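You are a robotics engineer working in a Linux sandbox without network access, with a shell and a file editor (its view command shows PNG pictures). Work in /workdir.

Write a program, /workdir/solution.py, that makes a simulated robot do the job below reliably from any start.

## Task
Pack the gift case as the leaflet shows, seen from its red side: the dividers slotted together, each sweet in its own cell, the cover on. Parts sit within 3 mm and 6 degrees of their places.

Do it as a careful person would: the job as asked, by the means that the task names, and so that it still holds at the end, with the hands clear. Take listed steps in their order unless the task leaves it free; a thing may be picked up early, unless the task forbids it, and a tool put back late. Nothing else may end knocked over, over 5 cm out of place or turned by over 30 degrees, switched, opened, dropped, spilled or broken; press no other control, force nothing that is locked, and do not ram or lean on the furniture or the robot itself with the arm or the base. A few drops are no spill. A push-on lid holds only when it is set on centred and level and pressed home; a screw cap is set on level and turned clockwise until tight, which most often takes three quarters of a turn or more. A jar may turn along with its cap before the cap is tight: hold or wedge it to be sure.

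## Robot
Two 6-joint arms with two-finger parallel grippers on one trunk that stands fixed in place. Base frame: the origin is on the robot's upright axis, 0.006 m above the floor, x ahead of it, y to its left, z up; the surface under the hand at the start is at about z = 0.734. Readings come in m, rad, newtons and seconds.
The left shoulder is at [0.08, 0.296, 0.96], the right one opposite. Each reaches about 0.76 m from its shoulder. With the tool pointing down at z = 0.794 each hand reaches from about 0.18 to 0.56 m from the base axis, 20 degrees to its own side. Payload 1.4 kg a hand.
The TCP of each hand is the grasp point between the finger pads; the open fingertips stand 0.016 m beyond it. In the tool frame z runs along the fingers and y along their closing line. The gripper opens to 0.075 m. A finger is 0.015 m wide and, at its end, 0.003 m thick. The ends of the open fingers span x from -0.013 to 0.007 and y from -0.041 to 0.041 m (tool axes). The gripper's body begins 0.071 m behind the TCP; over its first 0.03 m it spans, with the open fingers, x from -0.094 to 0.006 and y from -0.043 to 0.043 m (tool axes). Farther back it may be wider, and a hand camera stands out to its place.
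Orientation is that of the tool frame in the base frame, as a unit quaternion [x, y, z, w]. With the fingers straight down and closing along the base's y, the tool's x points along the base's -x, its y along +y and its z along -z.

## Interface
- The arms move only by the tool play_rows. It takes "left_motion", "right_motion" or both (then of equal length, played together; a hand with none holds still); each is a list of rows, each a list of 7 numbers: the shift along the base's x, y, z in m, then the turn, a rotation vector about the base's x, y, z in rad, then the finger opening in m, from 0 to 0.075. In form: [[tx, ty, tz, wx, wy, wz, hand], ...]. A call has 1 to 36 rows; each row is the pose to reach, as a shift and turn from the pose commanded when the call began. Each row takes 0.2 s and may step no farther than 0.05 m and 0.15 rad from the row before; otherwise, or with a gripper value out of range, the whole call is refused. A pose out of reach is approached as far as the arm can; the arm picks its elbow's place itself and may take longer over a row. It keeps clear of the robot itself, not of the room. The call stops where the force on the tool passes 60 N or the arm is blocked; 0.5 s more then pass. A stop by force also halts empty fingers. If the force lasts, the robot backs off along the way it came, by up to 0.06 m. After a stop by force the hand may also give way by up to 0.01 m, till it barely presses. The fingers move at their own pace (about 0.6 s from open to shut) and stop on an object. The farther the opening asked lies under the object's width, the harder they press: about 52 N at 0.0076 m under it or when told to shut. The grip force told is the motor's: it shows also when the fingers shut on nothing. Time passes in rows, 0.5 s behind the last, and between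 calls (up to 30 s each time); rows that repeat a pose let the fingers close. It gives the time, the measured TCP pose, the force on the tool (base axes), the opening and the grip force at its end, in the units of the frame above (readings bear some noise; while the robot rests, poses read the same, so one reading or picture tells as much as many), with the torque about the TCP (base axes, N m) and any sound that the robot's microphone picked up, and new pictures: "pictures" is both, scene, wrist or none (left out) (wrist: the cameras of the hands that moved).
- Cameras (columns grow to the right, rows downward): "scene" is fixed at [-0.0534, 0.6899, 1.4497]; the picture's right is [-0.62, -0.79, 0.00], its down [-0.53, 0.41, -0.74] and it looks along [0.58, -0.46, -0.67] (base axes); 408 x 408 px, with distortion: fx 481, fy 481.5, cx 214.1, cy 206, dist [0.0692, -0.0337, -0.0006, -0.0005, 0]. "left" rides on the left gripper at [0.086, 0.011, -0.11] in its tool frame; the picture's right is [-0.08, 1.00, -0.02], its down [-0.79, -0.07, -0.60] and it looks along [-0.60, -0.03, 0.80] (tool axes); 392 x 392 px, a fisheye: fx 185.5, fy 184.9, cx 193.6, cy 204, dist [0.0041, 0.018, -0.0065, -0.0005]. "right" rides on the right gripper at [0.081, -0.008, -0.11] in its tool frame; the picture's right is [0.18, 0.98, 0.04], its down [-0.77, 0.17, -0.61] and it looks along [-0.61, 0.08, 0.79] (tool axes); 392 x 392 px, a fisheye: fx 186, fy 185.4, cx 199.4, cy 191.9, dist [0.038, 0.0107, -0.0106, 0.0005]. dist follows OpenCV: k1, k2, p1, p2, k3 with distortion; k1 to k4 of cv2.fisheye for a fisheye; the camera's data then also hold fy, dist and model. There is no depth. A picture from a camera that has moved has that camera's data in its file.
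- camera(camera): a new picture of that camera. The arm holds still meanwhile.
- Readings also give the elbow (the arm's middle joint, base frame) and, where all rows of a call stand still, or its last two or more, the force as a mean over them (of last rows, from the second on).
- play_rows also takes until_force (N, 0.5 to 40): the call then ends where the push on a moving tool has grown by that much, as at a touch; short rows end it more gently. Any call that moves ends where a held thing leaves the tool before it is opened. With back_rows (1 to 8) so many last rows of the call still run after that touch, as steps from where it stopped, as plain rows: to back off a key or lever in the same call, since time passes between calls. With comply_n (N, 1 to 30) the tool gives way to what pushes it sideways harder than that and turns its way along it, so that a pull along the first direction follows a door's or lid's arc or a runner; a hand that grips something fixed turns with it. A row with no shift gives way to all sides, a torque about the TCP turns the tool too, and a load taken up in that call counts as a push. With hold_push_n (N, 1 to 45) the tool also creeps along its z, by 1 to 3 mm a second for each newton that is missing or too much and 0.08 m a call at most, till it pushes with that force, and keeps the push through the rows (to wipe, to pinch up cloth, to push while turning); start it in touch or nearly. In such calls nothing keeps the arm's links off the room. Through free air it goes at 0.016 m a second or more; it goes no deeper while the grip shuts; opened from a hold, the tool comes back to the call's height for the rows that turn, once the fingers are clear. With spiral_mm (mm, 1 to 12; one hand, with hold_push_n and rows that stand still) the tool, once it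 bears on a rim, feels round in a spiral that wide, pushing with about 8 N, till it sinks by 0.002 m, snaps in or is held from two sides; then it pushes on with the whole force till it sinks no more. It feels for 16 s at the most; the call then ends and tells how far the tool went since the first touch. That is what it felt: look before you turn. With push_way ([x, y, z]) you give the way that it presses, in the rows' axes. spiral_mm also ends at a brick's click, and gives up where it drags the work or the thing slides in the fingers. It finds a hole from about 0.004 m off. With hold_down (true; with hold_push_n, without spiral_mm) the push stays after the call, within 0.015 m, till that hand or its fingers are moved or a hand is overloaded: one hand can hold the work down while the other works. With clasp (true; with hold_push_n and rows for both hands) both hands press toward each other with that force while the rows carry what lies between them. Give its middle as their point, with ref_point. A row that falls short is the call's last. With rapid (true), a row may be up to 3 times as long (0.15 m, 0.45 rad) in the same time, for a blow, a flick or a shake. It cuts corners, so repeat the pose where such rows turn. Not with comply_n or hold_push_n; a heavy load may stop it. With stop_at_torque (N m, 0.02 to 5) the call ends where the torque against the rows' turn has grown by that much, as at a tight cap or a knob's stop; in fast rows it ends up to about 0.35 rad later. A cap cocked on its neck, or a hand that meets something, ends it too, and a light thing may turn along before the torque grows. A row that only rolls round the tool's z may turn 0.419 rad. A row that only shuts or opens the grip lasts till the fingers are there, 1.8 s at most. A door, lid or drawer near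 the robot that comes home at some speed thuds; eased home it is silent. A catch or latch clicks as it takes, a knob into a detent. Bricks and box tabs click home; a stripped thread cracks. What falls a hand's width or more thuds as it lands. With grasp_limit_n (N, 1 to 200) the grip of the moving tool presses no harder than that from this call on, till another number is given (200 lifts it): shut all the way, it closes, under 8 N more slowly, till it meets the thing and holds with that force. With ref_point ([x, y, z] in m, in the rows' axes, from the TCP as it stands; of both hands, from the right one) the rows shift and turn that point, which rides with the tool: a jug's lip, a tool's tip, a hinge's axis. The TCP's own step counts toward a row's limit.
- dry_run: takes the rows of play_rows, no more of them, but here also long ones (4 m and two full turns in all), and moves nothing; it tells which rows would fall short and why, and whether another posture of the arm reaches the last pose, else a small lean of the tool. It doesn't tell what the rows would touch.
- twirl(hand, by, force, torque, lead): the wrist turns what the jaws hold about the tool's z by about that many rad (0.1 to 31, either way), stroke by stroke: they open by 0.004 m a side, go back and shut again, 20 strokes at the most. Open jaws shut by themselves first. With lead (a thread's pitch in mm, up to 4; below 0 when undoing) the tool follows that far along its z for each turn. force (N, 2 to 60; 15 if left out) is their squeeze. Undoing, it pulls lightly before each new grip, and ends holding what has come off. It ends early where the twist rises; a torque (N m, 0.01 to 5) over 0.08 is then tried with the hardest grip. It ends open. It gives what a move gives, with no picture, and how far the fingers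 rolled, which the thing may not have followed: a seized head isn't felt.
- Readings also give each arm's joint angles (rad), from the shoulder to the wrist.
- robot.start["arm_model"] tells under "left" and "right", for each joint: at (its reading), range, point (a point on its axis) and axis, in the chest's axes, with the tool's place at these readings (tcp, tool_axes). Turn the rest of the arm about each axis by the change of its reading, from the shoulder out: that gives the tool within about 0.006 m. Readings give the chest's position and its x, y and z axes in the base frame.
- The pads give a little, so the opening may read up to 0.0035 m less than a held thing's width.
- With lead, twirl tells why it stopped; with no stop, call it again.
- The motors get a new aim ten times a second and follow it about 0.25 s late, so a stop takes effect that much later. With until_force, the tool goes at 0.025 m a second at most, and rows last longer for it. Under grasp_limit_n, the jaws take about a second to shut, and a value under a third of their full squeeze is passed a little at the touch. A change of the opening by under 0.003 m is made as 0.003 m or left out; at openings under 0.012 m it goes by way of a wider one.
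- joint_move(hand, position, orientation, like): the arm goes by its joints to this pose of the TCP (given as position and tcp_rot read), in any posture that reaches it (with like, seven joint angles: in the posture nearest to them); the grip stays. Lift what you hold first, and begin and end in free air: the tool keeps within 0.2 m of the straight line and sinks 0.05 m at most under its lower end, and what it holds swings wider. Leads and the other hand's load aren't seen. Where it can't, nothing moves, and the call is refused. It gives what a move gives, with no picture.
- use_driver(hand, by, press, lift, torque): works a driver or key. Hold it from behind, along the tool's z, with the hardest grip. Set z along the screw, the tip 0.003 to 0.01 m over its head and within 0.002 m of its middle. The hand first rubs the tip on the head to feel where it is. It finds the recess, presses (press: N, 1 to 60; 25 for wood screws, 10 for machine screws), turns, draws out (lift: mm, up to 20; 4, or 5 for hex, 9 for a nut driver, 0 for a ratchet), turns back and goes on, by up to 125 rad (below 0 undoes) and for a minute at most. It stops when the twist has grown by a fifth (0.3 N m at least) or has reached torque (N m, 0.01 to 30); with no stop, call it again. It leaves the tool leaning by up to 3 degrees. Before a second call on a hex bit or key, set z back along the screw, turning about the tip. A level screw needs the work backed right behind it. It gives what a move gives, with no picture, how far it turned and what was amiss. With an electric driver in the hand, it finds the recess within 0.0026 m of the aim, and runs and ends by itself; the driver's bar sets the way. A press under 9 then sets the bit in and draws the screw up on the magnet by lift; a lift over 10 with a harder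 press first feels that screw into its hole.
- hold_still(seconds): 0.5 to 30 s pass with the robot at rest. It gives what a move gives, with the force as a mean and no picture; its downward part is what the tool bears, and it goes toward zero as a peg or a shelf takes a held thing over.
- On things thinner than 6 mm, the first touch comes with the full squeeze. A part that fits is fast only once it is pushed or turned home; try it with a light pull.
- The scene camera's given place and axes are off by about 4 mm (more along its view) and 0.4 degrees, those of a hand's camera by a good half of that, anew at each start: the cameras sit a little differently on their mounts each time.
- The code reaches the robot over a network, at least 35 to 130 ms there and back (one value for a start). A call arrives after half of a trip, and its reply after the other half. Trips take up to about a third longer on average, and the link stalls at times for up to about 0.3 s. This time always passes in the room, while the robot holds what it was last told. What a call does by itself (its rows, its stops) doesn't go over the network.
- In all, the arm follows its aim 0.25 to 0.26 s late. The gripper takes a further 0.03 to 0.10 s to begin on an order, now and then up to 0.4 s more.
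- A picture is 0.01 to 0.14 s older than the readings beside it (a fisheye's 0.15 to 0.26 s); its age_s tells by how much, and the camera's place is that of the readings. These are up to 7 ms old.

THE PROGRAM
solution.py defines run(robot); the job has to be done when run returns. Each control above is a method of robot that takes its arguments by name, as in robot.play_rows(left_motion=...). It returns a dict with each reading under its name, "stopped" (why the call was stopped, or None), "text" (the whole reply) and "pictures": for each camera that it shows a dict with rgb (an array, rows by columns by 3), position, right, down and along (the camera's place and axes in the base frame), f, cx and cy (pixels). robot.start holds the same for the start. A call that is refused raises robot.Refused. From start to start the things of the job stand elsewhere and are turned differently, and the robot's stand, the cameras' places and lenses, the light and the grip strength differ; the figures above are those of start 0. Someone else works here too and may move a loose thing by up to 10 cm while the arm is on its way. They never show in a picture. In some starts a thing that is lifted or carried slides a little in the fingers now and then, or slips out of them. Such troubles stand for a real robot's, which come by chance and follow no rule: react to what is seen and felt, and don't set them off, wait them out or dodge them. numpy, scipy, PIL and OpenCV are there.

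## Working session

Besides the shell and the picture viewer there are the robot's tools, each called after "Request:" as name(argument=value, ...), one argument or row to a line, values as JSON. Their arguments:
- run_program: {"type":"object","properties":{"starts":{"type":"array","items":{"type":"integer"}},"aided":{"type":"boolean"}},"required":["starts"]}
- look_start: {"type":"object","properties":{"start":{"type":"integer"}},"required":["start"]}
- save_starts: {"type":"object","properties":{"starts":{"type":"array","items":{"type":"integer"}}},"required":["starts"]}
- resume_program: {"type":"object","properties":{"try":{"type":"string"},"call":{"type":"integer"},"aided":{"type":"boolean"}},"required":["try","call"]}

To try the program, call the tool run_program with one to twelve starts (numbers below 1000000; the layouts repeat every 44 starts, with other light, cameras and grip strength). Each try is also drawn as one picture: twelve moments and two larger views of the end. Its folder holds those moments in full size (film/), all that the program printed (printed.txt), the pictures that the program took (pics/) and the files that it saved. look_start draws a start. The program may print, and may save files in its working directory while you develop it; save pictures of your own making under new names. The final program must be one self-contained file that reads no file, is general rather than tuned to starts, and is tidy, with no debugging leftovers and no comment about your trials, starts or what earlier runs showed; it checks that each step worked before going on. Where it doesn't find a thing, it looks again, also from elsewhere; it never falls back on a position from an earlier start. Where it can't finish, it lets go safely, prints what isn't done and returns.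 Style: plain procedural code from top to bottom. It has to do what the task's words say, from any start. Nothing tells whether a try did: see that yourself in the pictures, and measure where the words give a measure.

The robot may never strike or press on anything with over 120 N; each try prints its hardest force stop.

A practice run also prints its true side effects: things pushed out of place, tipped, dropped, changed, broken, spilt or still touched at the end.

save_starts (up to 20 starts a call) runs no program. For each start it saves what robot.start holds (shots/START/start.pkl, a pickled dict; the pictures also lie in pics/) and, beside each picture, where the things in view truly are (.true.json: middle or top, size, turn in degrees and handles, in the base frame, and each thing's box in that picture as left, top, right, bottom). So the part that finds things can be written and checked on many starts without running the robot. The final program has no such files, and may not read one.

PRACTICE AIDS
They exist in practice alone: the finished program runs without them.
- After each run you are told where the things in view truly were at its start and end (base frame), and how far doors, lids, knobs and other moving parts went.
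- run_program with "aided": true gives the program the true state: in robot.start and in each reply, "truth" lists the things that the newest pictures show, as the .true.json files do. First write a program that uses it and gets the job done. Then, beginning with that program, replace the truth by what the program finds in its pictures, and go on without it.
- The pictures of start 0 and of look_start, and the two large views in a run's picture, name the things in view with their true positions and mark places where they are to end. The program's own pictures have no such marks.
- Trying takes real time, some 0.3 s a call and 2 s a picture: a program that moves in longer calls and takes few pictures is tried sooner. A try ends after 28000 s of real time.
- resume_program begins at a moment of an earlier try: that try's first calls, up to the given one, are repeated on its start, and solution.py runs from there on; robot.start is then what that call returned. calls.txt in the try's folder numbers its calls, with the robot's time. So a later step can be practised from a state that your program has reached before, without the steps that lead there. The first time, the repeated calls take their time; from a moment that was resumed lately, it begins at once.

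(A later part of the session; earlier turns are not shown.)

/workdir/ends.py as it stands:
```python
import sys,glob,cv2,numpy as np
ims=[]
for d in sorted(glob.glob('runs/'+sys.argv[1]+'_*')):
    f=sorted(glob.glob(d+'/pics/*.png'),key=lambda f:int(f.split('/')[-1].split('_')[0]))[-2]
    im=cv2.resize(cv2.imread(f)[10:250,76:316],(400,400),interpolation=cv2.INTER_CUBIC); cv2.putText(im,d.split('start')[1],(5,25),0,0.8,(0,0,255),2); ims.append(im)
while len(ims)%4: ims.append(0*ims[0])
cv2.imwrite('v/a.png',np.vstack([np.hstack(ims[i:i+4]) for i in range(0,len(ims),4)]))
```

Request:
run_program(
  starts=[486,520,491,502,493,497,501,503,507,518,523,525],
)

```text
start 486: the program ran to its end; ended at 1641 s after 940 calls; force stops 0; side effects: none; picture: runs/080_start486/film.png
truly, at the start (base frame, m): green divider middle [0.507, -0.271, 0.763], turned -82.0 degrees; gold divider middle [0.565, -0.263, 0.763], turned -82.0 degrees; green divider middle [0.536, -0.267, 0.763], turned -82.0 degrees; gold divider middle [0.594, -0.259, 0.763], turned -82.0 degrees; beehive sweet middle [0.478, 0.352, 0.766], turned 151.0 degrees; punch cake middle [0.606, 0.235, 0.765], turned -104.0 degrees; jam biscuit middle [0.545, 0.218, 0.763], turned -140.0 degrees; rum ball middle [0.444, 0.274, 0.766], turned 42.0 degrees; marzipan dome middle [0.402, 0.301, 0.765], turned 70.0 degrees; punch cake middle [0.533, 0.353, 0.765], turned -147.0 degrees; jam biscuit middle [0.46, 0.19, 0.763], turned -79.0 degrees; rum ball middle [0.552, 0.309, 0.766], turned 77.0 degrees; beehive sweet middle [0.511, 0.253, 0.766], turned -147.0 degrees; clear cover middle [0.727, -0.235, 0.771], turned -90.0 degrees; gift case middle [0.583, 0.016, 0.761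], turned -86.0 degrees; divider rack middle [0.55, -0.265, 0.753], turned -82.0 degrees
truly, at the end (base frame, m): green divider middle [0.61, 0.019, 0.762], turned 94.0 degrees; gold divider middle [0.581, 0.044, 0.762], turned 4.0 degrees; green divider middle [0.555, 0.015, 0.762], turned 93.0 degrees; gold divider middle [0.584, -0.01, 0.762], turned 5.0 degrees; beehive sweet middle [0.531, -0.04, 0.767], turned 102.0 degrees; punch cake middle [0.587, -0.039, 0.766], turned -127.0 degrees; jam biscuit middle [0.526, 0.068, 0.764], turned -171.0 degrees; rum ball middle [0.579, 0.071, 0.767], turned 11.0 degrees; marzipan dome middle [0.583, 0.017, 0.766], turned 33.0 degrees; punch cake middle [0.637, 0.021, 0.766], turned -169.0 degrees; jam biscuit middle [0.64, -0.035, 0.764], turned -126.0 degrees; rum ball middle [0.528, 0.014, 0.767], turned 32.0 degrees; beehive sweet middle [0.634, 0.074, 0.767], turned -163.0 degrees; clear cover middle [0.582, 0.017, 0.789], turned -87.0 degrees; sweets tray middle [0.505, 0.279, 0.751], turned -65.0 degrees; divider rack middle [0.556, -0.266, 0.753], turned -83.0 degrees

start 520: the program ran to its end; ended at 1486 s after 911 calls; force stops 0; side effects: none; picture: runs/080_start520/film.png
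truly, at the start (base frame, m): green divider middle [0.414, -0.208, 0.752], turned -93.0 degrees; gold divider middle [0.472, -0.212, 0.752], turned -93.0 degrees; green divider middle [0.443, -0.21, 0.752], turned -93.0 degrees; gold divider middle [0.501, -0.213, 0.752], turned -93.0 degrees; beehive sweet middle [0.532, 0.439, 0.755], turned 33.0 degrees; punch cake middle [0.64, 0.411, 0.753], turned -130.0 degrees; jam biscuit middle [0.471, 0.44, 0.751], turned 179.0 degrees; rum ball middle [0.636, 0.33, 0.754], turned 112.0 degrees; marzipan dome middle [0.454, 0.296, 0.754], turned -180.0 degrees; punch cake middle [0.559, 0.256, 0.753], turned -107.0 degrees; jam biscuit middle [0.458, 0.362, 0.751], turned -166.0 degrees; rum ball middle [0.615, 0.247, 0.754], turned -63.0 degrees; beehive sweet middle [0.547, 0.334, 0.755], turned 171.0 degrees; clear cover middle [0.653, -0.279, 0.759], turned -76.0 degrees; divider rack middle [0.457, -0.211, 0.742], turned -93.0 degrees; sweets tray middle [0.547, 0.345, 0.74], turned -92.0 degrees
truly, at the end (base frame, m): green divider middle [0.625, 0.047, 0.751], turned 86.0 degrees; gold divider middle [0.6, 0.077, 0.751], turned 174.0 degrees; green divider middle [0.57, 0.052, 0.751], turned -94.0 degrees; gold divider middle [0.596, 0.022, 0.751], turned 174.0 degrees; beehive sweet middle [0.656, 0.101, 0.755], turned 18.0 degrees; punch cake middle [0.593, -0.004, 0.754], turned -175.0 degrees; jam biscuit middle [0.647, -0.009, 0.752], turned 126.0 degrees; rum ball middle [0.544, 0.054, 0.755], turned 61.0 degrees; marzipan dome middle [0.597, 0.05, 0.755], turned 151.0 degrees; punch cake middle [0.652, 0.046, 0.754], turned -130.0 degrees; jam biscuit middle [0.548, 0.109, 0.752], turned 142.0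 degrees; rum ball middle [0.602, 0.104, 0.755], turned -55.0 degrees; beehive sweet middle [0.54, 0.0, 0.755], turned 117.0 degrees; clear cover middle [0.598, 0.05, 0.777], turned -5.0 degrees; divider rack middle [0.458, -0.21, 0.742], turned -93.0 degrees; sweets tray middle [0.547, 0.345, 0.74], turned -92.0 degrees

start 491: the program ran to its end; ended at 1255 s after 739 calls; force stops 0; side effects: none; picture: runs/080_start491/film.png
truly, at the start (base frame, m): green divider middle [0.435, -0.165, 0.751], turned -74.0 degrees; gold divider middle [0.496, -0.147, 0.751], turned -74.0 degrees; green divider middle [0.465, -0.156, 0.751], turned -74.0 degrees; gold divider middle [0.527, -0.138, 0.751], turned -74.0 degrees; beehive sweet middle [0.589, 0.484, 0.754], turned 118.0 degrees; punch cake middle [0.565, 0.293, 0.753], turned 136.0 degrees; jam biscuit middle [0.485, 0.36, 0.75], turned -79.0 degrees; rum ball middle [0.609, 0.339, 0.754], turned -34.0 degrees; marzipan dome middle [0.52, 0.496, 0.753], turned -108.0 degrees; punch cake middle [0.47, 0.451, 0.753], turned 14.0 degrees; jam biscuit middle [0.44, 0.407, 0.75], turned 146.0 degrees; rum ball middle [0.637, 0.391, 0.754], turned -64.0 degrees; beehive sweet middle [0.543, 0.386, 0.754], turned 44.0 degrees; clear cover middle [0.75, -0.217, 0.759], turned -78.0 degrees; divider rack middle [0.481, -0.152, 0.741], turned -74.0 degrees; sweets tray middle [0.543, 0.402, 0.738], turned -129.0 degrees
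truly, at the end (base frame, m): green divider middle [0.613, 0.1, 0.75], turned -87.0 degrees; gold divider middle [0.582, 0.129, 0.75], turned 3.0 degrees; green divider middle [0.553, 0.097, 0.75], turned -87.0 degrees; gold divider middle [0.585, 0.069, 0.75], turned 3.0 degrees; beehive sweet middle [0.528, 0.035, 0.755], turned 73.0 degrees; punch cake middle [0.645, 0.102, 0.754], turned 136.0 degrees; jam biscuit middle [0.647, 0.041, 0.752], turned -86.0 degrees; rum ball middle [0.581, 0.158, 0.755], turned -49.0 degrees; marzipan dome middle [0.585, 0.098, 0.754], turned -161.0 degrees; punch cake middle [0.587, 0.039, 0.754], turned -53.0 degrees; jam biscuit middle [0.521, 0.155, 0.752], turned 131.0 degrees; rum ball middle [0.523, 0.095, 0.755], turned -72.0 degrees; beehive sweet middle [0.64, 0.162, 0.755], turned 37.0 degrees; clear cover middle [0.584, 0.099, 0.78], turned -86.0 degrees; sweets tray middle [0.543, 0.402, 0.738], turned -129.0 degrees

start 502: the program ran to its end; ended at 1453 s after 789 calls; force stops 0; side effects: none; picture: runs/080_start502/film.png
truly, at the start (base frame, m): green divider middle [0.43, -0.235, 0.745], turned -114.0 degrees; gold divider middle [0.481, -0.257, 0.745], turned -114.0 degrees; green divider middle [0.456, -0.246, 0.745], turned -114.0 degrees; gold divider middle [0.507, -0.269, 0.745], turned -114.0 degrees; beehive sweet middle [0.615, 0.28, 0.749], turned 79.0 degrees; punch cake middle [0.599, 0.144, 0.747], turned 120.0 degrees; jam biscuit middle [0.62, 0.234, 0.745], turned 127.0 degrees; rum ball middle [0.503, 0.32, 0.748], turned 11.0 degrees; marzipan dome middle [0.552, 0.187, 0.748], turned 53.0 degrees; punch cake middle [0.508, 0.228, 0.747], turned 63.0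 degrees; jam biscuit middle [0.483, 0.155, 0.745], turned -121.0 degrees; rum ball middle [0.553, 0.292, 0.748], turned -125.0 degrees; beehive sweet middle [0.549, 0.246, 0.749], turned 157.0 degrees; clear cover middle [0.695, -0.411, 0.752], turned 76.0 degrees; divider rack middle [0.469, -0.252, 0.736], turned -114.0 degrees; gift case middle [0.598, -0.021, 0.743], turned -95.0 degrees
truly, at the end (base frame, m): green divider middle [0.623, -0.024, 0.744], turned 85.0 degrees; gold divider middle [0.6, 0.004, 0.744], turned 176.0 degrees; green divider middle [0.571, -0.02, 0.744], turned -95.0 degrees; gold divider middle [0.595, -0.048, 0.744], turned 176.0 degrees; beehive sweet middle [0.653, 0.026, 0.749], turned 87.0 degrees; punch cake middle [0.594, -0.073, 0.748], turned 104.0 degrees; jam biscuit middle [0.55, 0.033, 0.746], turned 89.0 degrees; rum ball middle [0.546, -0.018, 0.749], turned -41.0 degrees; marzipan dome middle [0.597, -0.021, 0.748], turned 31.0 degrees; punch cake middle [0.649, -0.025, 0.748], turned 49.0 degrees; jam biscuit middle [0.645, -0.076, 0.746], turned -148.0 degrees; rum ball middle [0.602, 0.029, 0.749], turned -125.0 degrees; beehive sweet middle [0.541, -0.069, 0.749], turned 120.0 degrees; clear cover middle [0.597, -0.023, 0.77], turned 86.0 degrees; divider rack middle [0.467, -0.251, 0.736], turned -114.0 degrees

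start 493: the program ran to its end; ended at 1544 s after 920 calls; force stops 0; side effects: none; picture: runs/080_start493/film.png
truly, at the start (base frame, m): green divider middle [0.373, -0.323, 0.757], turned -111.0 degrees; gold divider middle [0.432, -0.345, 0.757], turned -111.0 degrees; green divider middle [0.402, -0.334, 0.757], turned -111.0 degrees; gold divider middle [0.461, -0.356, 0.757], turned -111.0 degrees; beehive sweet middle [0.504, 0.214, 0.76], turned 63.0 degrees; punch cake middle [0.496, 0.101, 0.758], turned 113.0 degrees; jam biscuit middle [0.453, 0.244, 0.756], turned -49.0 degrees; rum ball middle [0.536, 0.143, 0.76], turned -63.0 degrees; marzipan dome middle [0.44, 0.089, 0.759], turned 70.0 degrees; punch cake middle [0.459, 0.164, 0.758], turned 36.0 degrees; jam biscuit middle [0.376, 0.141, 0.756], turned -45.0 degrees; rum ball middle [0.42, 0.197, 0.76], turned -111.0 degrees; beehive sweet middle [0.566, 0.202, 0.76], turned -168.0 degrees; clear cover middle [0.616, -0.388, 0.765], turned -100.0 degrees; divider rack middle [0.417, -0.34, 0.747], turned -111.0 degrees; gift case middle [0.538, -0.111, 0.755], turned -93.0 degrees
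truly, at the end (base frame, m): green divider middle [0.568, -0.113, 0.756], turned 87.0 degrees; gold divider middle [0.541, -0.082, 0.756], turned 177.0 degrees; green divider middle [0.51, -0.11, 0.756], turned -93.0 degrees; gold divider middle [0.538, -0.141, 0.756], turned 177.0 degrees; beehive sweet middle [0.6, -0.056, 0.761], turned 12.0 degrees; punch cake middle [0.599, -0.113, 0.76], turned 68.0 degrees; jam biscuit middle [0.483, -0.049, 0.758], turned -79.0 degrees; rum ball middle [0.48, -0.109, 0.761], turned -86.0 degrees; marzipan dome middle [0.538, -0.112, 0.76], turned 63.0 degrees; punch cake middle [0.536, -0.169, 0.76], turned -17.0 degrees; jam biscuit middle [0.595, -0.173, 0.758], turned -105.0 degrees; rum ball middle [0.542, -0.052, 0.761], turned -171.0 degrees; beehive sweet middle [0.477, -0.166, 0.761], turned 154.0 degrees; clear cover middle [0.539, -0.111, 0.785], turned -93.0 degrees; divider rack middle [0.413, -0.338, 0.747], turned -111.0 degrees; sweets tray middle [0.472, 0.164, 0.744], turned -114.0 degrees

start 497: the program ran to its end; ended at 1117 s after 621 calls; force stops 0; side effects: none; picture: runs/080_start497/film.png
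truly, at the start (base frame, m): green divider middle [0.348, -0.204, 0.753], turned -81.0 degrees; gold divider middle [0.411, -0.195, 0.753], turned -81.0 degrees; green divider middle [0.38, -0.2, 0.753], turned -81.0 degrees; gold divider middle [0.442, -0.19, 0.753], turned -81.0 degrees; beehive sweet middle [0.359, 0.371, 0.756], turned -24.0 degrees; punch cake middle [0.506, 0.266, 0.754], turned -22.0 degrees; jam biscuit middle [0.352, 0.425, 0.752], turned 172.0 degrees; rum ball middle [0.504, 0.371, 0.755], turned -128.0 degrees; marzipan dome middle [0.485, 0.429, 0.755], turned -153.0 degrees; punch cake middle [0.433, 0.264, 0.754], turned 72.0 degrees; jam biscuit middle [0.365, 0.281, 0.752], turned 166.0 degrees; rum ball middle [0.439, 0.407, 0.755], turned 94.0 degrees; beehive sweet middle [0.427, 0.336, 0.756], turned -115.0 degrees; clear cover middle [0.61, -0.142, 0.761], turned -79.0 degrees; sweets tray middle [0.43, 0.355, 0.74], turned -93.0 degrees; divider rack middle [0.395, -0.197, 0.742], turned -81.0 degrees
truly, at the end (base frame, m): green divider middle [0.535, 0.076, 0.752], turned -87.0 degrees; gold divider middle [0.504, 0.104, 0.752], turned 3.0 degrees; green divider middle [0.476, 0.073, 0.752], turned -87.0 degrees; gold divider middle [0.506, 0.045, 0.752], turned -177.0 degrees; beehive sweet middle [0.449, 0.015, 0.757], turned -33.0 degrees; punch cake middle [0.564, 0.079, 0.755], turned -51.0 degrees; jam biscuit middle [0.443, 0.131, 0.753], turned 151.0 degrees; rum ball middle [0.447, 0.073, 0.756], turned -135.0 degrees; marzipan dome middle [0.505, 0.075, 0.756], turned -168.0 degrees; punch cake middle [0.51, 0.017, 0.755], turned 34.0 degrees; jam biscuit middle [0.568, 0.019, 0.753], turned 144.0 degrees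; rum ball middle [0.502, 0.135, 0.756], turned 94.0 degrees; beehive sweet middle [0.561, 0.138, 0.757], turned -114.0 degrees; clear cover middle [0.505, 0.074, 0.781], turned -87.0 degrees; sweets tray middle [0.43, 0.355, 0.74], turned -93.0 degrees; divider rack middle [0.396, -0.197, 0.742], turned -81.0 degrees

start 501: the program ran to its end; ended at 1465 s after 848 calls; force stops 0; side effects: none; picture: runs/080_start501/film.png
truly, at the start (base frame, m): green divider middle [0.245, -0.178, 0.746], turned -96.0 degrees; gold divider middle [0.301, -0.184, 0.746], turned -96.0 degrees; green divider middle [0.273, -0.181, 0.746], turned -96.0 degrees; gold divider middle [0.328, -0.187, 0.746], turned -96.0 degrees; beehive sweet middle [0.467, 0.269, 0.749], turned -122.0 degrees; punch cake middle [0.414, 0.18, 0.748], turned 109.0 degrees; jam biscuit middle [0.523, 0.172, 0.746], turned 149.0 degrees; rum ball middle [0.417, 0.312, 0.749], turned 74.0 degrees; marzipan dome middle [0.47, 0.139, 0.748], turned -60.0 degrees; punch cake middle [0.39, 0.258, 0.748], turned -7.0 degrees; jam biscuit middle [0.442, 0.232, 0.746], turned -57.0 degrees; rum ball middle [0.522, 0.244, 0.749], turned -165.0 degrees; beehive sweet middle [0.349, 0.194, 0.749], turned 66.0 degrees; clear cover middle [0.474, -0.371, 0.753], turned 155.0 degrees; divider rack middle [0.287, -0.182, 0.737], turned -96.0 degrees; gift case middle [0.468, -0.053, 0.744], turned -93.0 degrees
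truly, at the end (base frame, m): green divider middle [0.493, -0.054, 0.745], turned 87.0 degrees; gold divider middle [0.467, -0.026, 0.745], turned 177.0 degrees; green divider middle [0.44, -0.051, 0.745], turned -93.0 degrees; gold divider middle [0.465, -0.079, 0.745], turned 177.0 degrees; beehive sweet middle [0.412, -0.102, 0.75], turned 171.0 degrees; punch cake middle [0.518, -0.057, 0.748], turned 93.0 degrees; jam biscuit middle [0.518, -0.109, 0.747], turned 125.0 degrees; rum ball middle [0.469, 0.0, 0.749], turned 22.0 degrees; marzipan dome middle [0.467, -0.053, 0.749], turned -93.0 degrees; punch cake middle [0.464, -0.105, 0.748], turned -45.0 degrees; jam biscuit middle [0.417, 0.003, 0.747], turned -94.0 degrees; rum ball middle [0.414, -0.05, 0.749], turned 146.0 degrees; beehive sweet middle [0.521, -0.004, 0.75], turned 51.0 degrees; clear cover middle [0.466, -0.054, 0.771], turned 177.0 degrees; divider rack middle [0.289, -0.183, 0.737], turned -95.0 degrees; sweets tray middle [0.457, 0.225, 0.735], turned -122.0 degrees

start 503: the program ran to its end; ended at 1374 s after 831 calls; force stops 0; side effects: none; picture: runs/080_start503/film.png
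truly, at the start (base frame, m): green divider middle [0.343, -0.287, 0.766], turned -119.0 degrees; gold divider middle [0.398, -0.318, 0.766], turned -119.0 degrees; green divider middle [0.371, -0.302, 0.766], turned -119.0 degrees; gold divider middle [0.426, -0.333, 0.766], turned -119.0 degrees; beehive sweet middle [0.542, 0.154, 0.769], turned -74.0 degrees; punch cake middle [0.57, 0.261, 0.767], turned 129.0 degrees; jam biscuit middle [0.419, 0.327, 0.765], turned 53.0 degrees; rum ball middle [0.554, 0.307, 0.768], turned 139.0 degrees; marzipan dome middle [0.475, 0.25, 0.768], turned 39.0 degrees; punch cake middle [0.412, 0.259, 0.767], turned 23.0 degrees; jam biscuit middle [0.443, 0.162, 0.765], turned 113.0 degrees; rum ball middle [0.491, 0.338, 0.768], turned -111.0 degrees; beehive sweet middle [0.492, 0.151, 0.769], turned 38.0 degrees; clear cover middle [0.637, -0.335, 0.774], turned -118.0 degrees; divider rack middle [0.384, -0.31, 0.755], turned -119.0 degrees; gift case middle [0.516, -0.046, 0.763], turned -86.0 degrees
truly, at the end (base frame, m): green divider middle [0.546, -0.043, 0.765], turned 94.0 degrees; gold divider middle [0.514, -0.016, 0.765], turned -176.0 degrees; green divider middle [0.487, -0.047, 0.765], turned -86.0 degrees; gold divider middle [0.519, -0.075, 0.765], turned -176.0 degrees; beehive sweet middle [0.461, -0.108, 0.77], turned -96.0 degrees; punch cake middle [0.521, -0.106, 0.769], turned 128.0 degrees; jam biscuit middle [0.453, 0.011, 0.767], turned 8.0 degrees; rum ball middle [0.512, 0.014, 0.77], turned 94.0 degrees; marzipan dome middle [0.517, -0.046, 0.769], turned 10.0 degrees; punch cake middle [0.575, -0.041, 0.769], turned -30.0 degrees; jam biscuit middle [0.58, -0.1, 0.767], turned 82.0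 degrees; rum ball middle [0.457, -0.048, 0.77], turned -156.0 degrees; beehive sweet middle [0.572, 0.018, 0.77], turned -8.0 degrees; clear cover middle [0.517, -0.045, 0.794], turned -86.0 degrees; divider rack middle [0.384, -0.309, 0.755], turned -119.0 degrees; sweets tray middle [0.494, 0.244, 0.753], turned -91.0 degrees

start 507: the program ran to its end; ended at 1457 s after 859 calls; force stops 0; side effects: none; picture: runs/080_start507/film.png
truly, at the start (base frame, m): green divider middle [0.349, -0.279, 0.754], turned -102.0 degrees; gold divider middle [0.405, -0.291, 0.754], turned -102.0 degrees; green divider middle [0.377, -0.285, 0.754], turned -102.0 degrees; gold divider middle [0.434, -0.297, 0.754], turned -102.0 degrees; beehive sweet middle [0.426, 0.185, 0.757], turned 141.0 degrees; punch cake middle [0.562, 0.189, 0.756], turned 30.0 degrees; jam biscuit middle [0.492, 0.192, 0.754], turned 51.0 degrees; rum ball middle [0.572, 0.127, 0.757], turned 51.0 degrees; marzipan dome middle [0.493, 0.135, 0.756], turned 163.0 degrees; punch cake middle [0.493, 0.237, 0.756], turned -73.0 degrees; jam biscuit middle [0.563, 0.239, 0.754], turned -99.0 degrees; rum ball middle [0.429, 0.122, 0.757], turned -87.0 degrees; beehive sweet middle [0.427, 0.239, 0.757], turned -10.0 degrees; clear cover middle [0.644, -0.335, 0.761], turned -78.0 degrees; divider rack middle [0.391, -0.288, 0.744], turned -102.0 degrees; gift case middle [0.566, -0.071, 0.751], turned -94.0 degrees
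truly, at the end (base frame, m): green divider middle [0.594, -0.074, 0.753], turned 86.0 degrees; gold divider middle [0.569, -0.045, 0.753], turned 175.0 degrees; green divider middle [0.541, -0.07, 0.753], turned 86.0 degrees; gold divider middle [0.566, -0.099, 0.753], turned 175.0 degrees; beehive sweet middle [0.625, -0.022, 0.758], turned 109.0 degrees; punch cake middle [0.564, -0.125, 0.756], turned 8.0 degrees; jam biscuit middle [0.617, -0.129, 0.754], turned -11.0 degrees; rum ball middle [0.513, -0.069, 0.757], turned 30.0 degrees; marzipan dome middle [0.566, -0.072, 0.757], turned 140.0 degrees; punch cake middle [0.62, -0.075, 0.756], turned -95.0 degrees; jam biscuit middle [0.518, -0.015, 0.754], turned -137.0 degrees; rum ball middle [0.571, -0.019, 0.757], turned -101.0 degrees; beehive sweet middle [0.51, -0.122, 0.758], turned -40.0 degrees; clear cover middle [0.567, -0.072, 0.779], turned -4.0 degrees; divider rack middle [0.391, -0.288, 0.744], turned -102.0 degrees; sweets tray middle [0.505, 0.187, 0.743], turned -93.0 degrees

start 518: the program ran to its end; ended at 1441 s after 848 calls; force stops 0; side effects: none; picture: runs/080_start518/film.png
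truly, at the start (base frame, m): green divider middle [0.375, -0.378, 0.755], turned -76.0 degrees; gold divider middle [0.436, -0.364, 0.755], turned -76.0 degrees; green divider middle [0.405, -0.371, 0.755], turned -76.0 degrees; gold divider middle [0.467, -0.356, 0.755], turned -76.0 degrees; beehive sweet middle [0.577, 0.238, 0.758], turned -119.0 degrees; punch cake middle [0.588, 0.134, 0.757], turned 138.0 degrees; jam biscuit middle [0.509, 0.231, 0.755], turned 29.0 degrees; rum ball middle [0.639, 0.155, 0.758], turned -43.0 degrees; marzipan dome middle [0.663, 0.111, 0.757], turned 77.0 degrees; punch cake middle [0.487, 0.159, 0.757], turned 103.0 degrees; jam biscuit middle [0.525, 0.084, 0.755], turned 50.0 degrees; rum ball middle [0.637, 0.269, 0.758], turned 26.0 degrees; beehive sweet middle [0.552, 0.187, 0.758], turned -85.0 degrees; clear cover middle [0.63, -0.347, 0.763], turned -90.0 degrees; divider rack middle [0.421, -0.367, 0.745], turned -76.0 degrees; gift case middle [0.549, -0.113, 0.753], turned -93.0 degrees
truly, at the end (base frame, m): green divider middle [0.577, -0.116, 0.754], turned 87.0 degrees; gold divider middle [0.55, -0.085, 0.754], turned -4.0 degrees; green divider middle [0.519, -0.112, 0.754], turned 87.0 degrees; gold divider middle [0.546, -0.143, 0.754], turned -4.0 degrees; beehive sweet middle [0.611, -0.058, 0.759], turned -110.0 degrees; punch cake middle [0.546, -0.173, 0.758], turned 93.0 degrees; jam biscuit middle [0.492, -0.052, 0.756], turned 0.0 degrees; rum ball middle [0.49, -0.111, 0.759], turned -65.0 degrees; marzipan dome middle [0.547, -0.113, 0.758], turned 69.0 degrees; punch cake middle [0.607, -0.117, 0.758], turned 49.0 degrees; jam biscuit middle [0.604, -0.176, 0.756], turned 4.0 degrees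; rum ball middle [0.552, -0.054, 0.759], turned 26.0 degrees; beehive sweet middle [0.487, -0.171, 0.759], turned -122.0 degrees; clear cover middle [0.547, -0.115, 0.783], turned -93.0 degrees; divider rack middle [0.42, -0.367, 0.745], turned -76.0 degrees

start 523: the program ran to its end; ended at 1689 s after 1026 calls; force stops 0; side effects: none; picture: runs/080_start523/film.png
truly, at the start (base frame, m): green divider middle [0.463, -0.28, 0.762], turned -99.0 degrees; gold divider middle [0.52, -0.289, 0.762], turned -99.0 degrees; green divider middle [0.491, -0.285, 0.762], turned -99.0 degrees; gold divider middle [0.549, -0.294, 0.762], turned -99.0 degrees; beehive sweet middle [0.518, 0.259, 0.766], turned 172.0 degrees; punch cake middle [0.467, 0.272, 0.764], turned 155.0 degrees; jam biscuit middle [0.598, 0.26, 0.762], turned -145.0 degrees; rum ball middle [0.58, 0.191, 0.765], turned 2.0 degrees; marzipan dome middle [0.475, 0.13, 0.765], turned 32.0 degrees; punch cake middle [0.449, 0.219, 0.764], turned -13.0 degrees; jam biscuit middle [0.535, 0.154, 0.762], turned 80.0 degrees; rum ball middle [0.58, 0.14, 0.765], turned -152.0 degrees; beehive sweet middle [0.51, 0.204, 0.766], turned 54.0 degrees; clear cover middle [0.703, -0.352, 0.77], turned 18.0 degrees; divider rack middle [0.506, -0.287, 0.753], turned -99.0 degrees; gift case middle [0.551, -0.041, 0.76], turned -89.0 degrees
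truly, at the end (base frame, m): green divider middle [0.578, -0.04, 0.761], turned 91.0 degrees; gold divider middle [0.551, -0.067, 0.761], turned -179.0 degrees; green divider middle [0.524, -0.041, 0.761], turned 91.0 degrees; gold divider middle [0.55, -0.013, 0.761], turned -179.0 degrees; beehive sweet middle [0.497, -0.097, 0.766], turned 134.0 degrees; punch cake middle [0.551, -0.094, 0.765], turned 125.0 degrees; jam biscuit middle [0.495, 0.013, 0.763], turned 170.0 degrees; rum ball middle [0.55, 0.014, 0.766], turned -35.0 degrees; marzipan dome middle [0.55, -0.041, 0.765], turned 24.0 degrees; punch cake middle [0.606, -0.04, 0.765], turned -66.0 degrees; jam biscuit middle [0.606, -0.094, 0.763], turned 35.0 degrees; rum ball middle [0.496, -0.041, 0.766], turned 178.0 degrees; beehive sweet middle [0.604, 0.016, 0.766], turned 31.0 degrees; clear cover middle [0.55, -0.039, 0.788], turned 91.0 degrees; divider rack middle [0.51, -0.288, 0.753], turned -98.0 degrees; sweets tray middle [0.527, 0.2, 0.751], turned -89.0 degrees

start 525: the program ran to its end; ended at 1220 s after 724 calls; force stops 0; side effects: none; picture: runs/080_start525/film.png
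truly, at the start (base frame, m): green divider middle [0.447, -0.228, 0.749], turned -93.0 degrees; gold divider middle [0.504, -0.231, 0.749], turned -93.0 degrees; green divider middle [0.476, -0.229, 0.749], turned -93.0 degrees; gold divider middle [0.533, -0.233, 0.749], turned -93.0 degrees; beehive sweet middle [0.433, 0.346, 0.752], turned 59.0 degrees; punch cake middle [0.448, 0.229, 0.75], turned 116.0 degrees; jam biscuit middle [0.391, 0.377, 0.748], turned 164.0 degrees; rum ball middle [0.468, 0.271, 0.751], turned -155.0 degrees; marzipan dome middle [0.384, 0.242, 0.751], turned 122.0 degrees; punch cake middle [0.364, 0.324, 0.75], turned 155.0 degrees; jam biscuit middle [0.327, 0.235, 0.748], turned 107.0 degrees; rum ball middle [0.484, 0.315, 0.751], turned 36.0 degrees; beehive sweet middle [0.413, 0.298, 0.752], turned -91.0 degrees; clear cover middle [0.672, -0.284, 0.756], turned -82.0 degrees; gift case middle [0.509, 0.02, 0.747], turned -87.0 degrees; divider rack middle [0.49, -0.23, 0.739], turned -93.0 degrees
truly, at the end (base frame, m): green divider middle [0.536, 0.02, 0.748], turned 93.0 degrees; gold divider middle [0.508, 0.045, 0.748], turned -177.0 degrees; green divider middle [0.483, 0.018, 0.748], turned -87.0 degrees; gold divider middle [0.511, -0.008, 0.748], turned -178.0 degrees; beehive sweet middle [0.459, -0.036, 0.753], turned 6.0 degrees; punch cake middle [0.513, -0.034, 0.751], turned 57.0 degrees; jam biscuit middle [0.454, 0.069, 0.749], turned 104.0 degrees; rum ball middle [0.457, 0.016, 0.752], turned 168.0 degrees; marzipan dome middle [0.509, 0.019, 0.752], turned 84.0 degrees; punch cake middle [0.564, 0.022, 0.751], turned 102.0 degrees; jam biscuit middle [0.566, -0.031, 0.749], turned 78.0 degrees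; rum ball middle [0.507, 0.073, 0.752], turned -39.0 degrees; beehive sweet middle [0.56, 0.074, 0.753], turned -136.0 degrees; clear cover middle [0.509, 0.019, 0.774], turned -87.0 degrees; sweets tray middle [0.42, 0.292, 0.737], turned -108.0 degrees; divider rack middle [0.49, -0.231, 0.739], turned -94.0 degrees
```

```bash
cd /workdir && cat > r080.txt <<'EOF'
486 610 19 581 44 555 15 584 -10 531 -40 587 -39 526 68 579 71 583 17 637 21 640 -35 528 14 634 74 582 17
520 625 47 600 77 570 52 596 22 656 101 593 -4 647 -9 544 54 597 50 652 46 548 109 602 104 540 0 598 50
491 613 100 582 129 553 97 585 69 528 35 645 102 647 41 581 158 585 98 587 39 521 155 523 95 640 162 584 99
502 623 -24 600 4 571 -20 595 -48 653 26 594 -73 550 33 546 -18 597 -21 649 -25 645 -76 602 29 541 -69 597 -23
493 568 -113 541 -82 510 -110 538 -141 600 -56 599 -113 483 -49 480 -109 538 -112 536 -169 595 -173 542 -52 477 -166 539 -111
497 535 76 504 104 476 73 506 45 449 15 564 79 443 131 447 73 505 75 510 17 568 19 502 135 561 138 505 74
501 493 -54 467 -26 440 -51 465 -79 412 -102 518 -57 518 -109 469 0 467 -53 464 -105 417 3 414 -50 521 -4 466 -54
503 546 -43 514 -16 487 -47 519 -75 461 -108 521 -106 453 11 512 14 517 -46 575 -41 580 -100 457 -48 572 18 517 -45
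507 594 -74 569 -45 541 -70 566 -99 625 -22 564 -125 617 -129 513 -69 566 -72 620 -75 518 -15 571 -19 510 -122 567 -72
518 577 -116 550 -85 519 -112 546 -143 611 -58 546 -173 492 -52 490 -111 547 -113 607 -117 604 -176 552 -54 487 -171 547 -115
523 578 -40 551 -67 524 -41 550 -13 497 -97 551 -94 495 13 550 14 550 -41 606 -40 606 -94 496 -41 604 16 550 -39
525 536 20 508 45 483 18 511 -8 459 -36 513 -34 454 69 457 16 509 19 564 22 566 -31 507 73 560 74 509 19
EOF
python3 judge.py r080.txt; cmp solution.py bak/solution_080.py && echo same; python3 ends.py 080; cat judge.py
```

```text
486 order True pitch 54.5 yaw 2.9 sweets max 2.3 div max 0.7 cover 0.5
520 order True pitch 54.3 yaw -4.5 sweets max 1.6 div max 0.8 cover 0.6
491 order True pitch 60.1 yaw 3.2 sweets max 1.9 div max 0.5 cover 0.8
502 order True pitch 51.5 yaw -4.3 sweets max 1.2 div max 0.9 cover 1.0
493 order True pitch 58.8 yaw -3.0 sweets max 1.9 div max 0.6 cover 0.6
497 order True pitch 59.0 yaw 2.9 sweets max 2.4 div max 0.7 cover 0.6
501 order True pitch 52.5 yaw -3.0 sweets max 2.5 div max 0.7 cover 1.5
503 order True pitch 59.5 yaw 3.7 sweets max 1.5 div max 0.7 cover 0.6
507 order True pitch 53.5 yaw -4.0 sweets max 1.5 div max 0.5 cover 0.5
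518 order True pitch 59.2 yaw -2.8 sweets max 1.5 div max 0.8 cover 1.4
523 order True pitch 54.7 yaw 1.3 sweets max 1.4 div max 0.7 cover 1.5
525 order True pitch 53.2 yaw 2.8 sweets max 1.5 div max 0.6 cover 0.6
same
import sys,numpy as np
# per line: start, then x y (mm) of 4 dividers, 9 sweets (beehive punch jam rum marzipan punch jam rum beehive), cover
K='BPJRMPJRB'; want=['JRB','RMP','BPJ']
for l in open(sys.argv[1]):
    if not l.strip(): continue
    v=l.split(); s=v[0]; p=np.array(v[1:],float).reshape(-1,2)@[1,1j]; d,sw,c=p[:4],p[4:13],p[13]
    mid=d.mean()
    m0=sw.mean(); ang=np.angle(((sw-m0)**4*-1)[np.argsort(-abs(sw-m0))[:4]].sum())/4
    q=(sw-mid)*np.exp(-1j*ang); g=np.round(q.real/56)+1j*np.round(q.imag/56)
    pitch=((q-q.mean())*g.conj()).real.sum()/(abs(g)**2).sum()
    e=abs(q-g*pitch); grid=[['?']*3 for _ in range(3)]
    for k,z in zip(K,g): grid[int(z.real)+1][1-int(z.imag)]=k
    qd=(d-mid)*np.exp(-1j*ang); gd=np.round(qd.real/28)+1j*np.round(qd.imag/28)
    print(s,'order',[''.join(r) for r in grid]==want,'pitch %.1f yaw %.1f sweets max %.1f'%(pitch,np.degrees(ang),e.max()),'div max %.1f'%abs(qd-gd*pitch/2).max(),'cover %.1f'%abs(c-mid))
```

View /workdir/v/a.png

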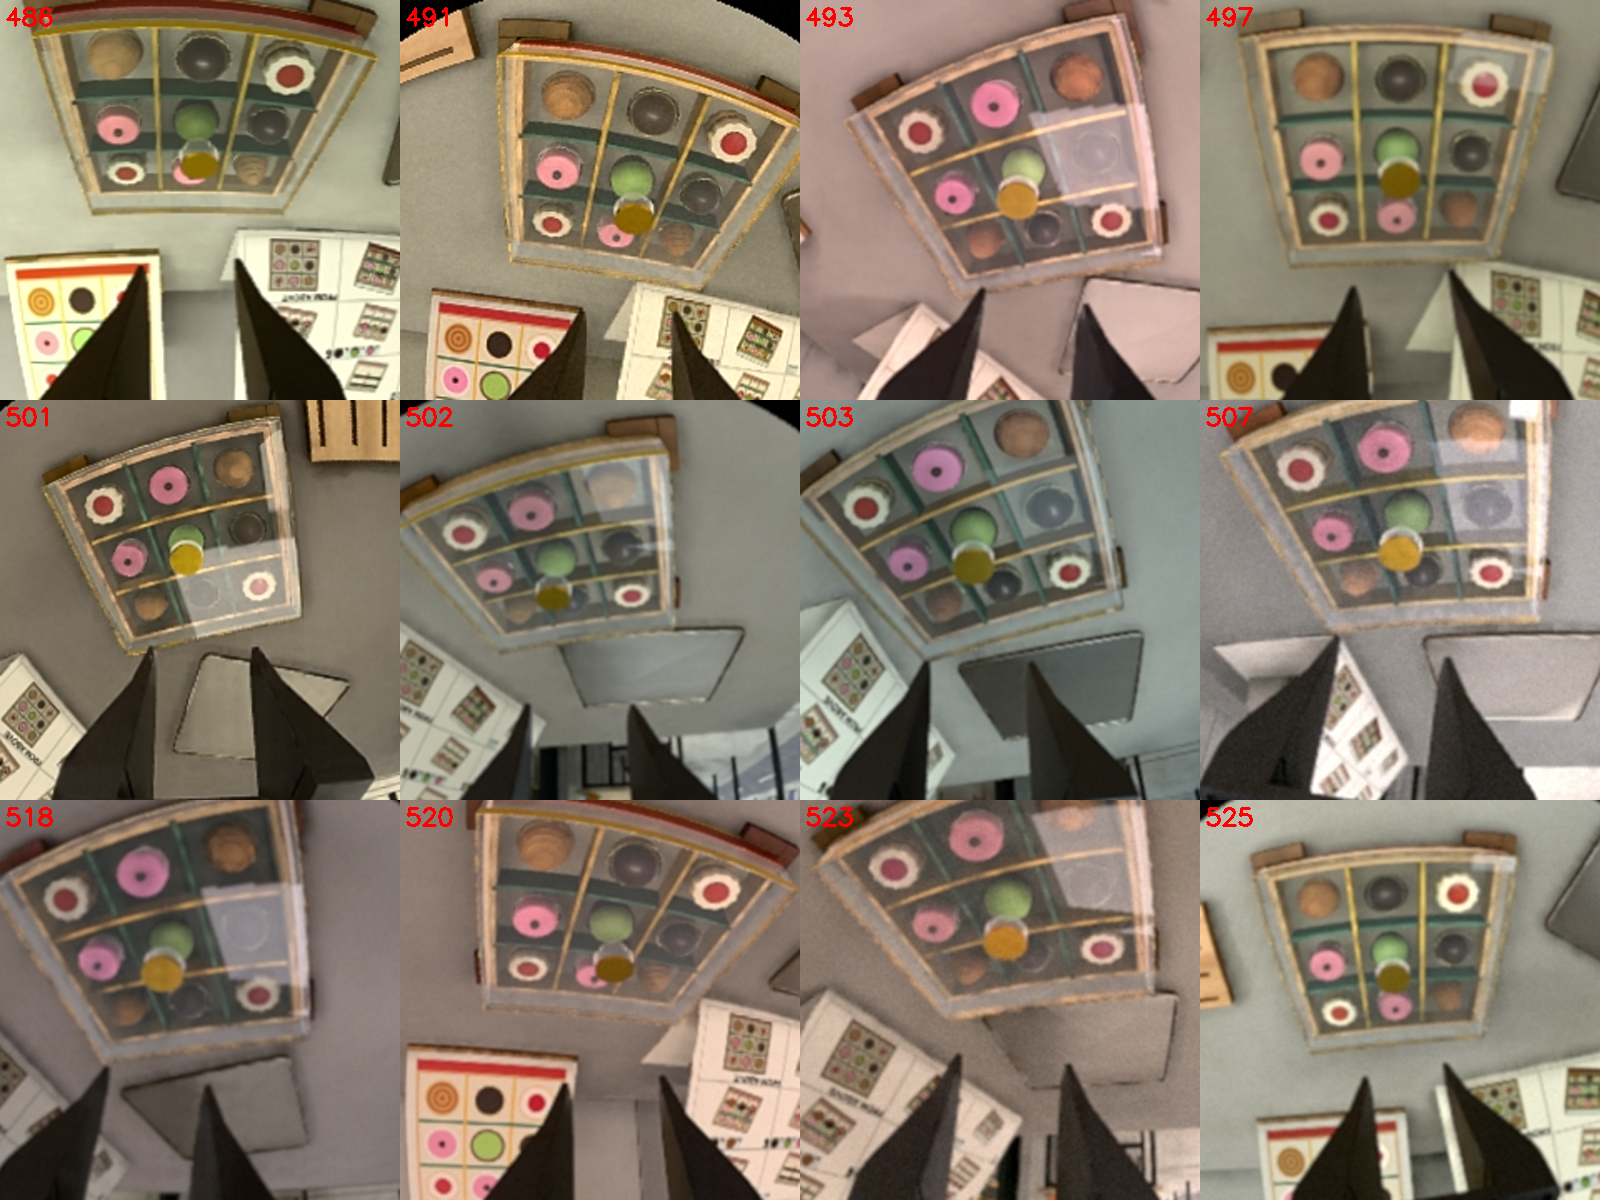

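```bash
cd /workdir && cat ends.py; ls runs | grep '^080'; for d in runs/080_*; do echo $d $(wc -c < $d/printed.txt); done; grep -nE 'open\(|imwrite|imread|pickle|truth|DEBUG|np\.load|np\.save' solution.py; python3 -m py_compile solution.py && echo ok; grep -n 'print(' solution.py
```

```text
import sys,glob,cv2,numpy as np
ims=[]
for d in sorted(glob.glob('runs/'+sys.argv[1]+'_*')):
    f=sorted(glob.glob(d+'/pics/*.png'),key=lambda f:int(f.split('/')[-1].split('_')[0]))[-2]
    im=cv2.resize(cv2.imread(f)[10:250,76:316],(400,400),interpolation=cv2.INTER_CUBIC); cv2.putText(im,d.split('start')[1],(5,25),0,0.8,(0,0,255),2); ims.append(im)
while len(ims)%4: ims.append(0*ims[0])
cv2.imwrite('v/a.png',np.vstack([np.hstack(ims[i:i+4]) for i in range(0,len(ims),4)]))
080_start486
080_start491
080_start493
080_start497
080_start501
080_start502
080_start503
080_start507
080_start518
080_start520
080_start523
080_start525
runs/080_start486 0
runs/080_start491 0
runs/080_start493 0
runs/080_start497 0
runs/080_start501 0
runs/080_start502 0
runs/080_start503 0
runs/080_start507 0
runs/080_start518 0
runs/080_start520 0
runs/080_start523 0
runs/080_start525 0
ok
1472:                print("An end of a green divider stays beside its groove.")
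1704:                print(f"A sweet stays {off / MM:.0f} mm from the middle of its cell.")
1939:            print(f"Stopped: {trouble}. Not done: {', '.join(name for name, _, _ in steps[done:])}.")
```

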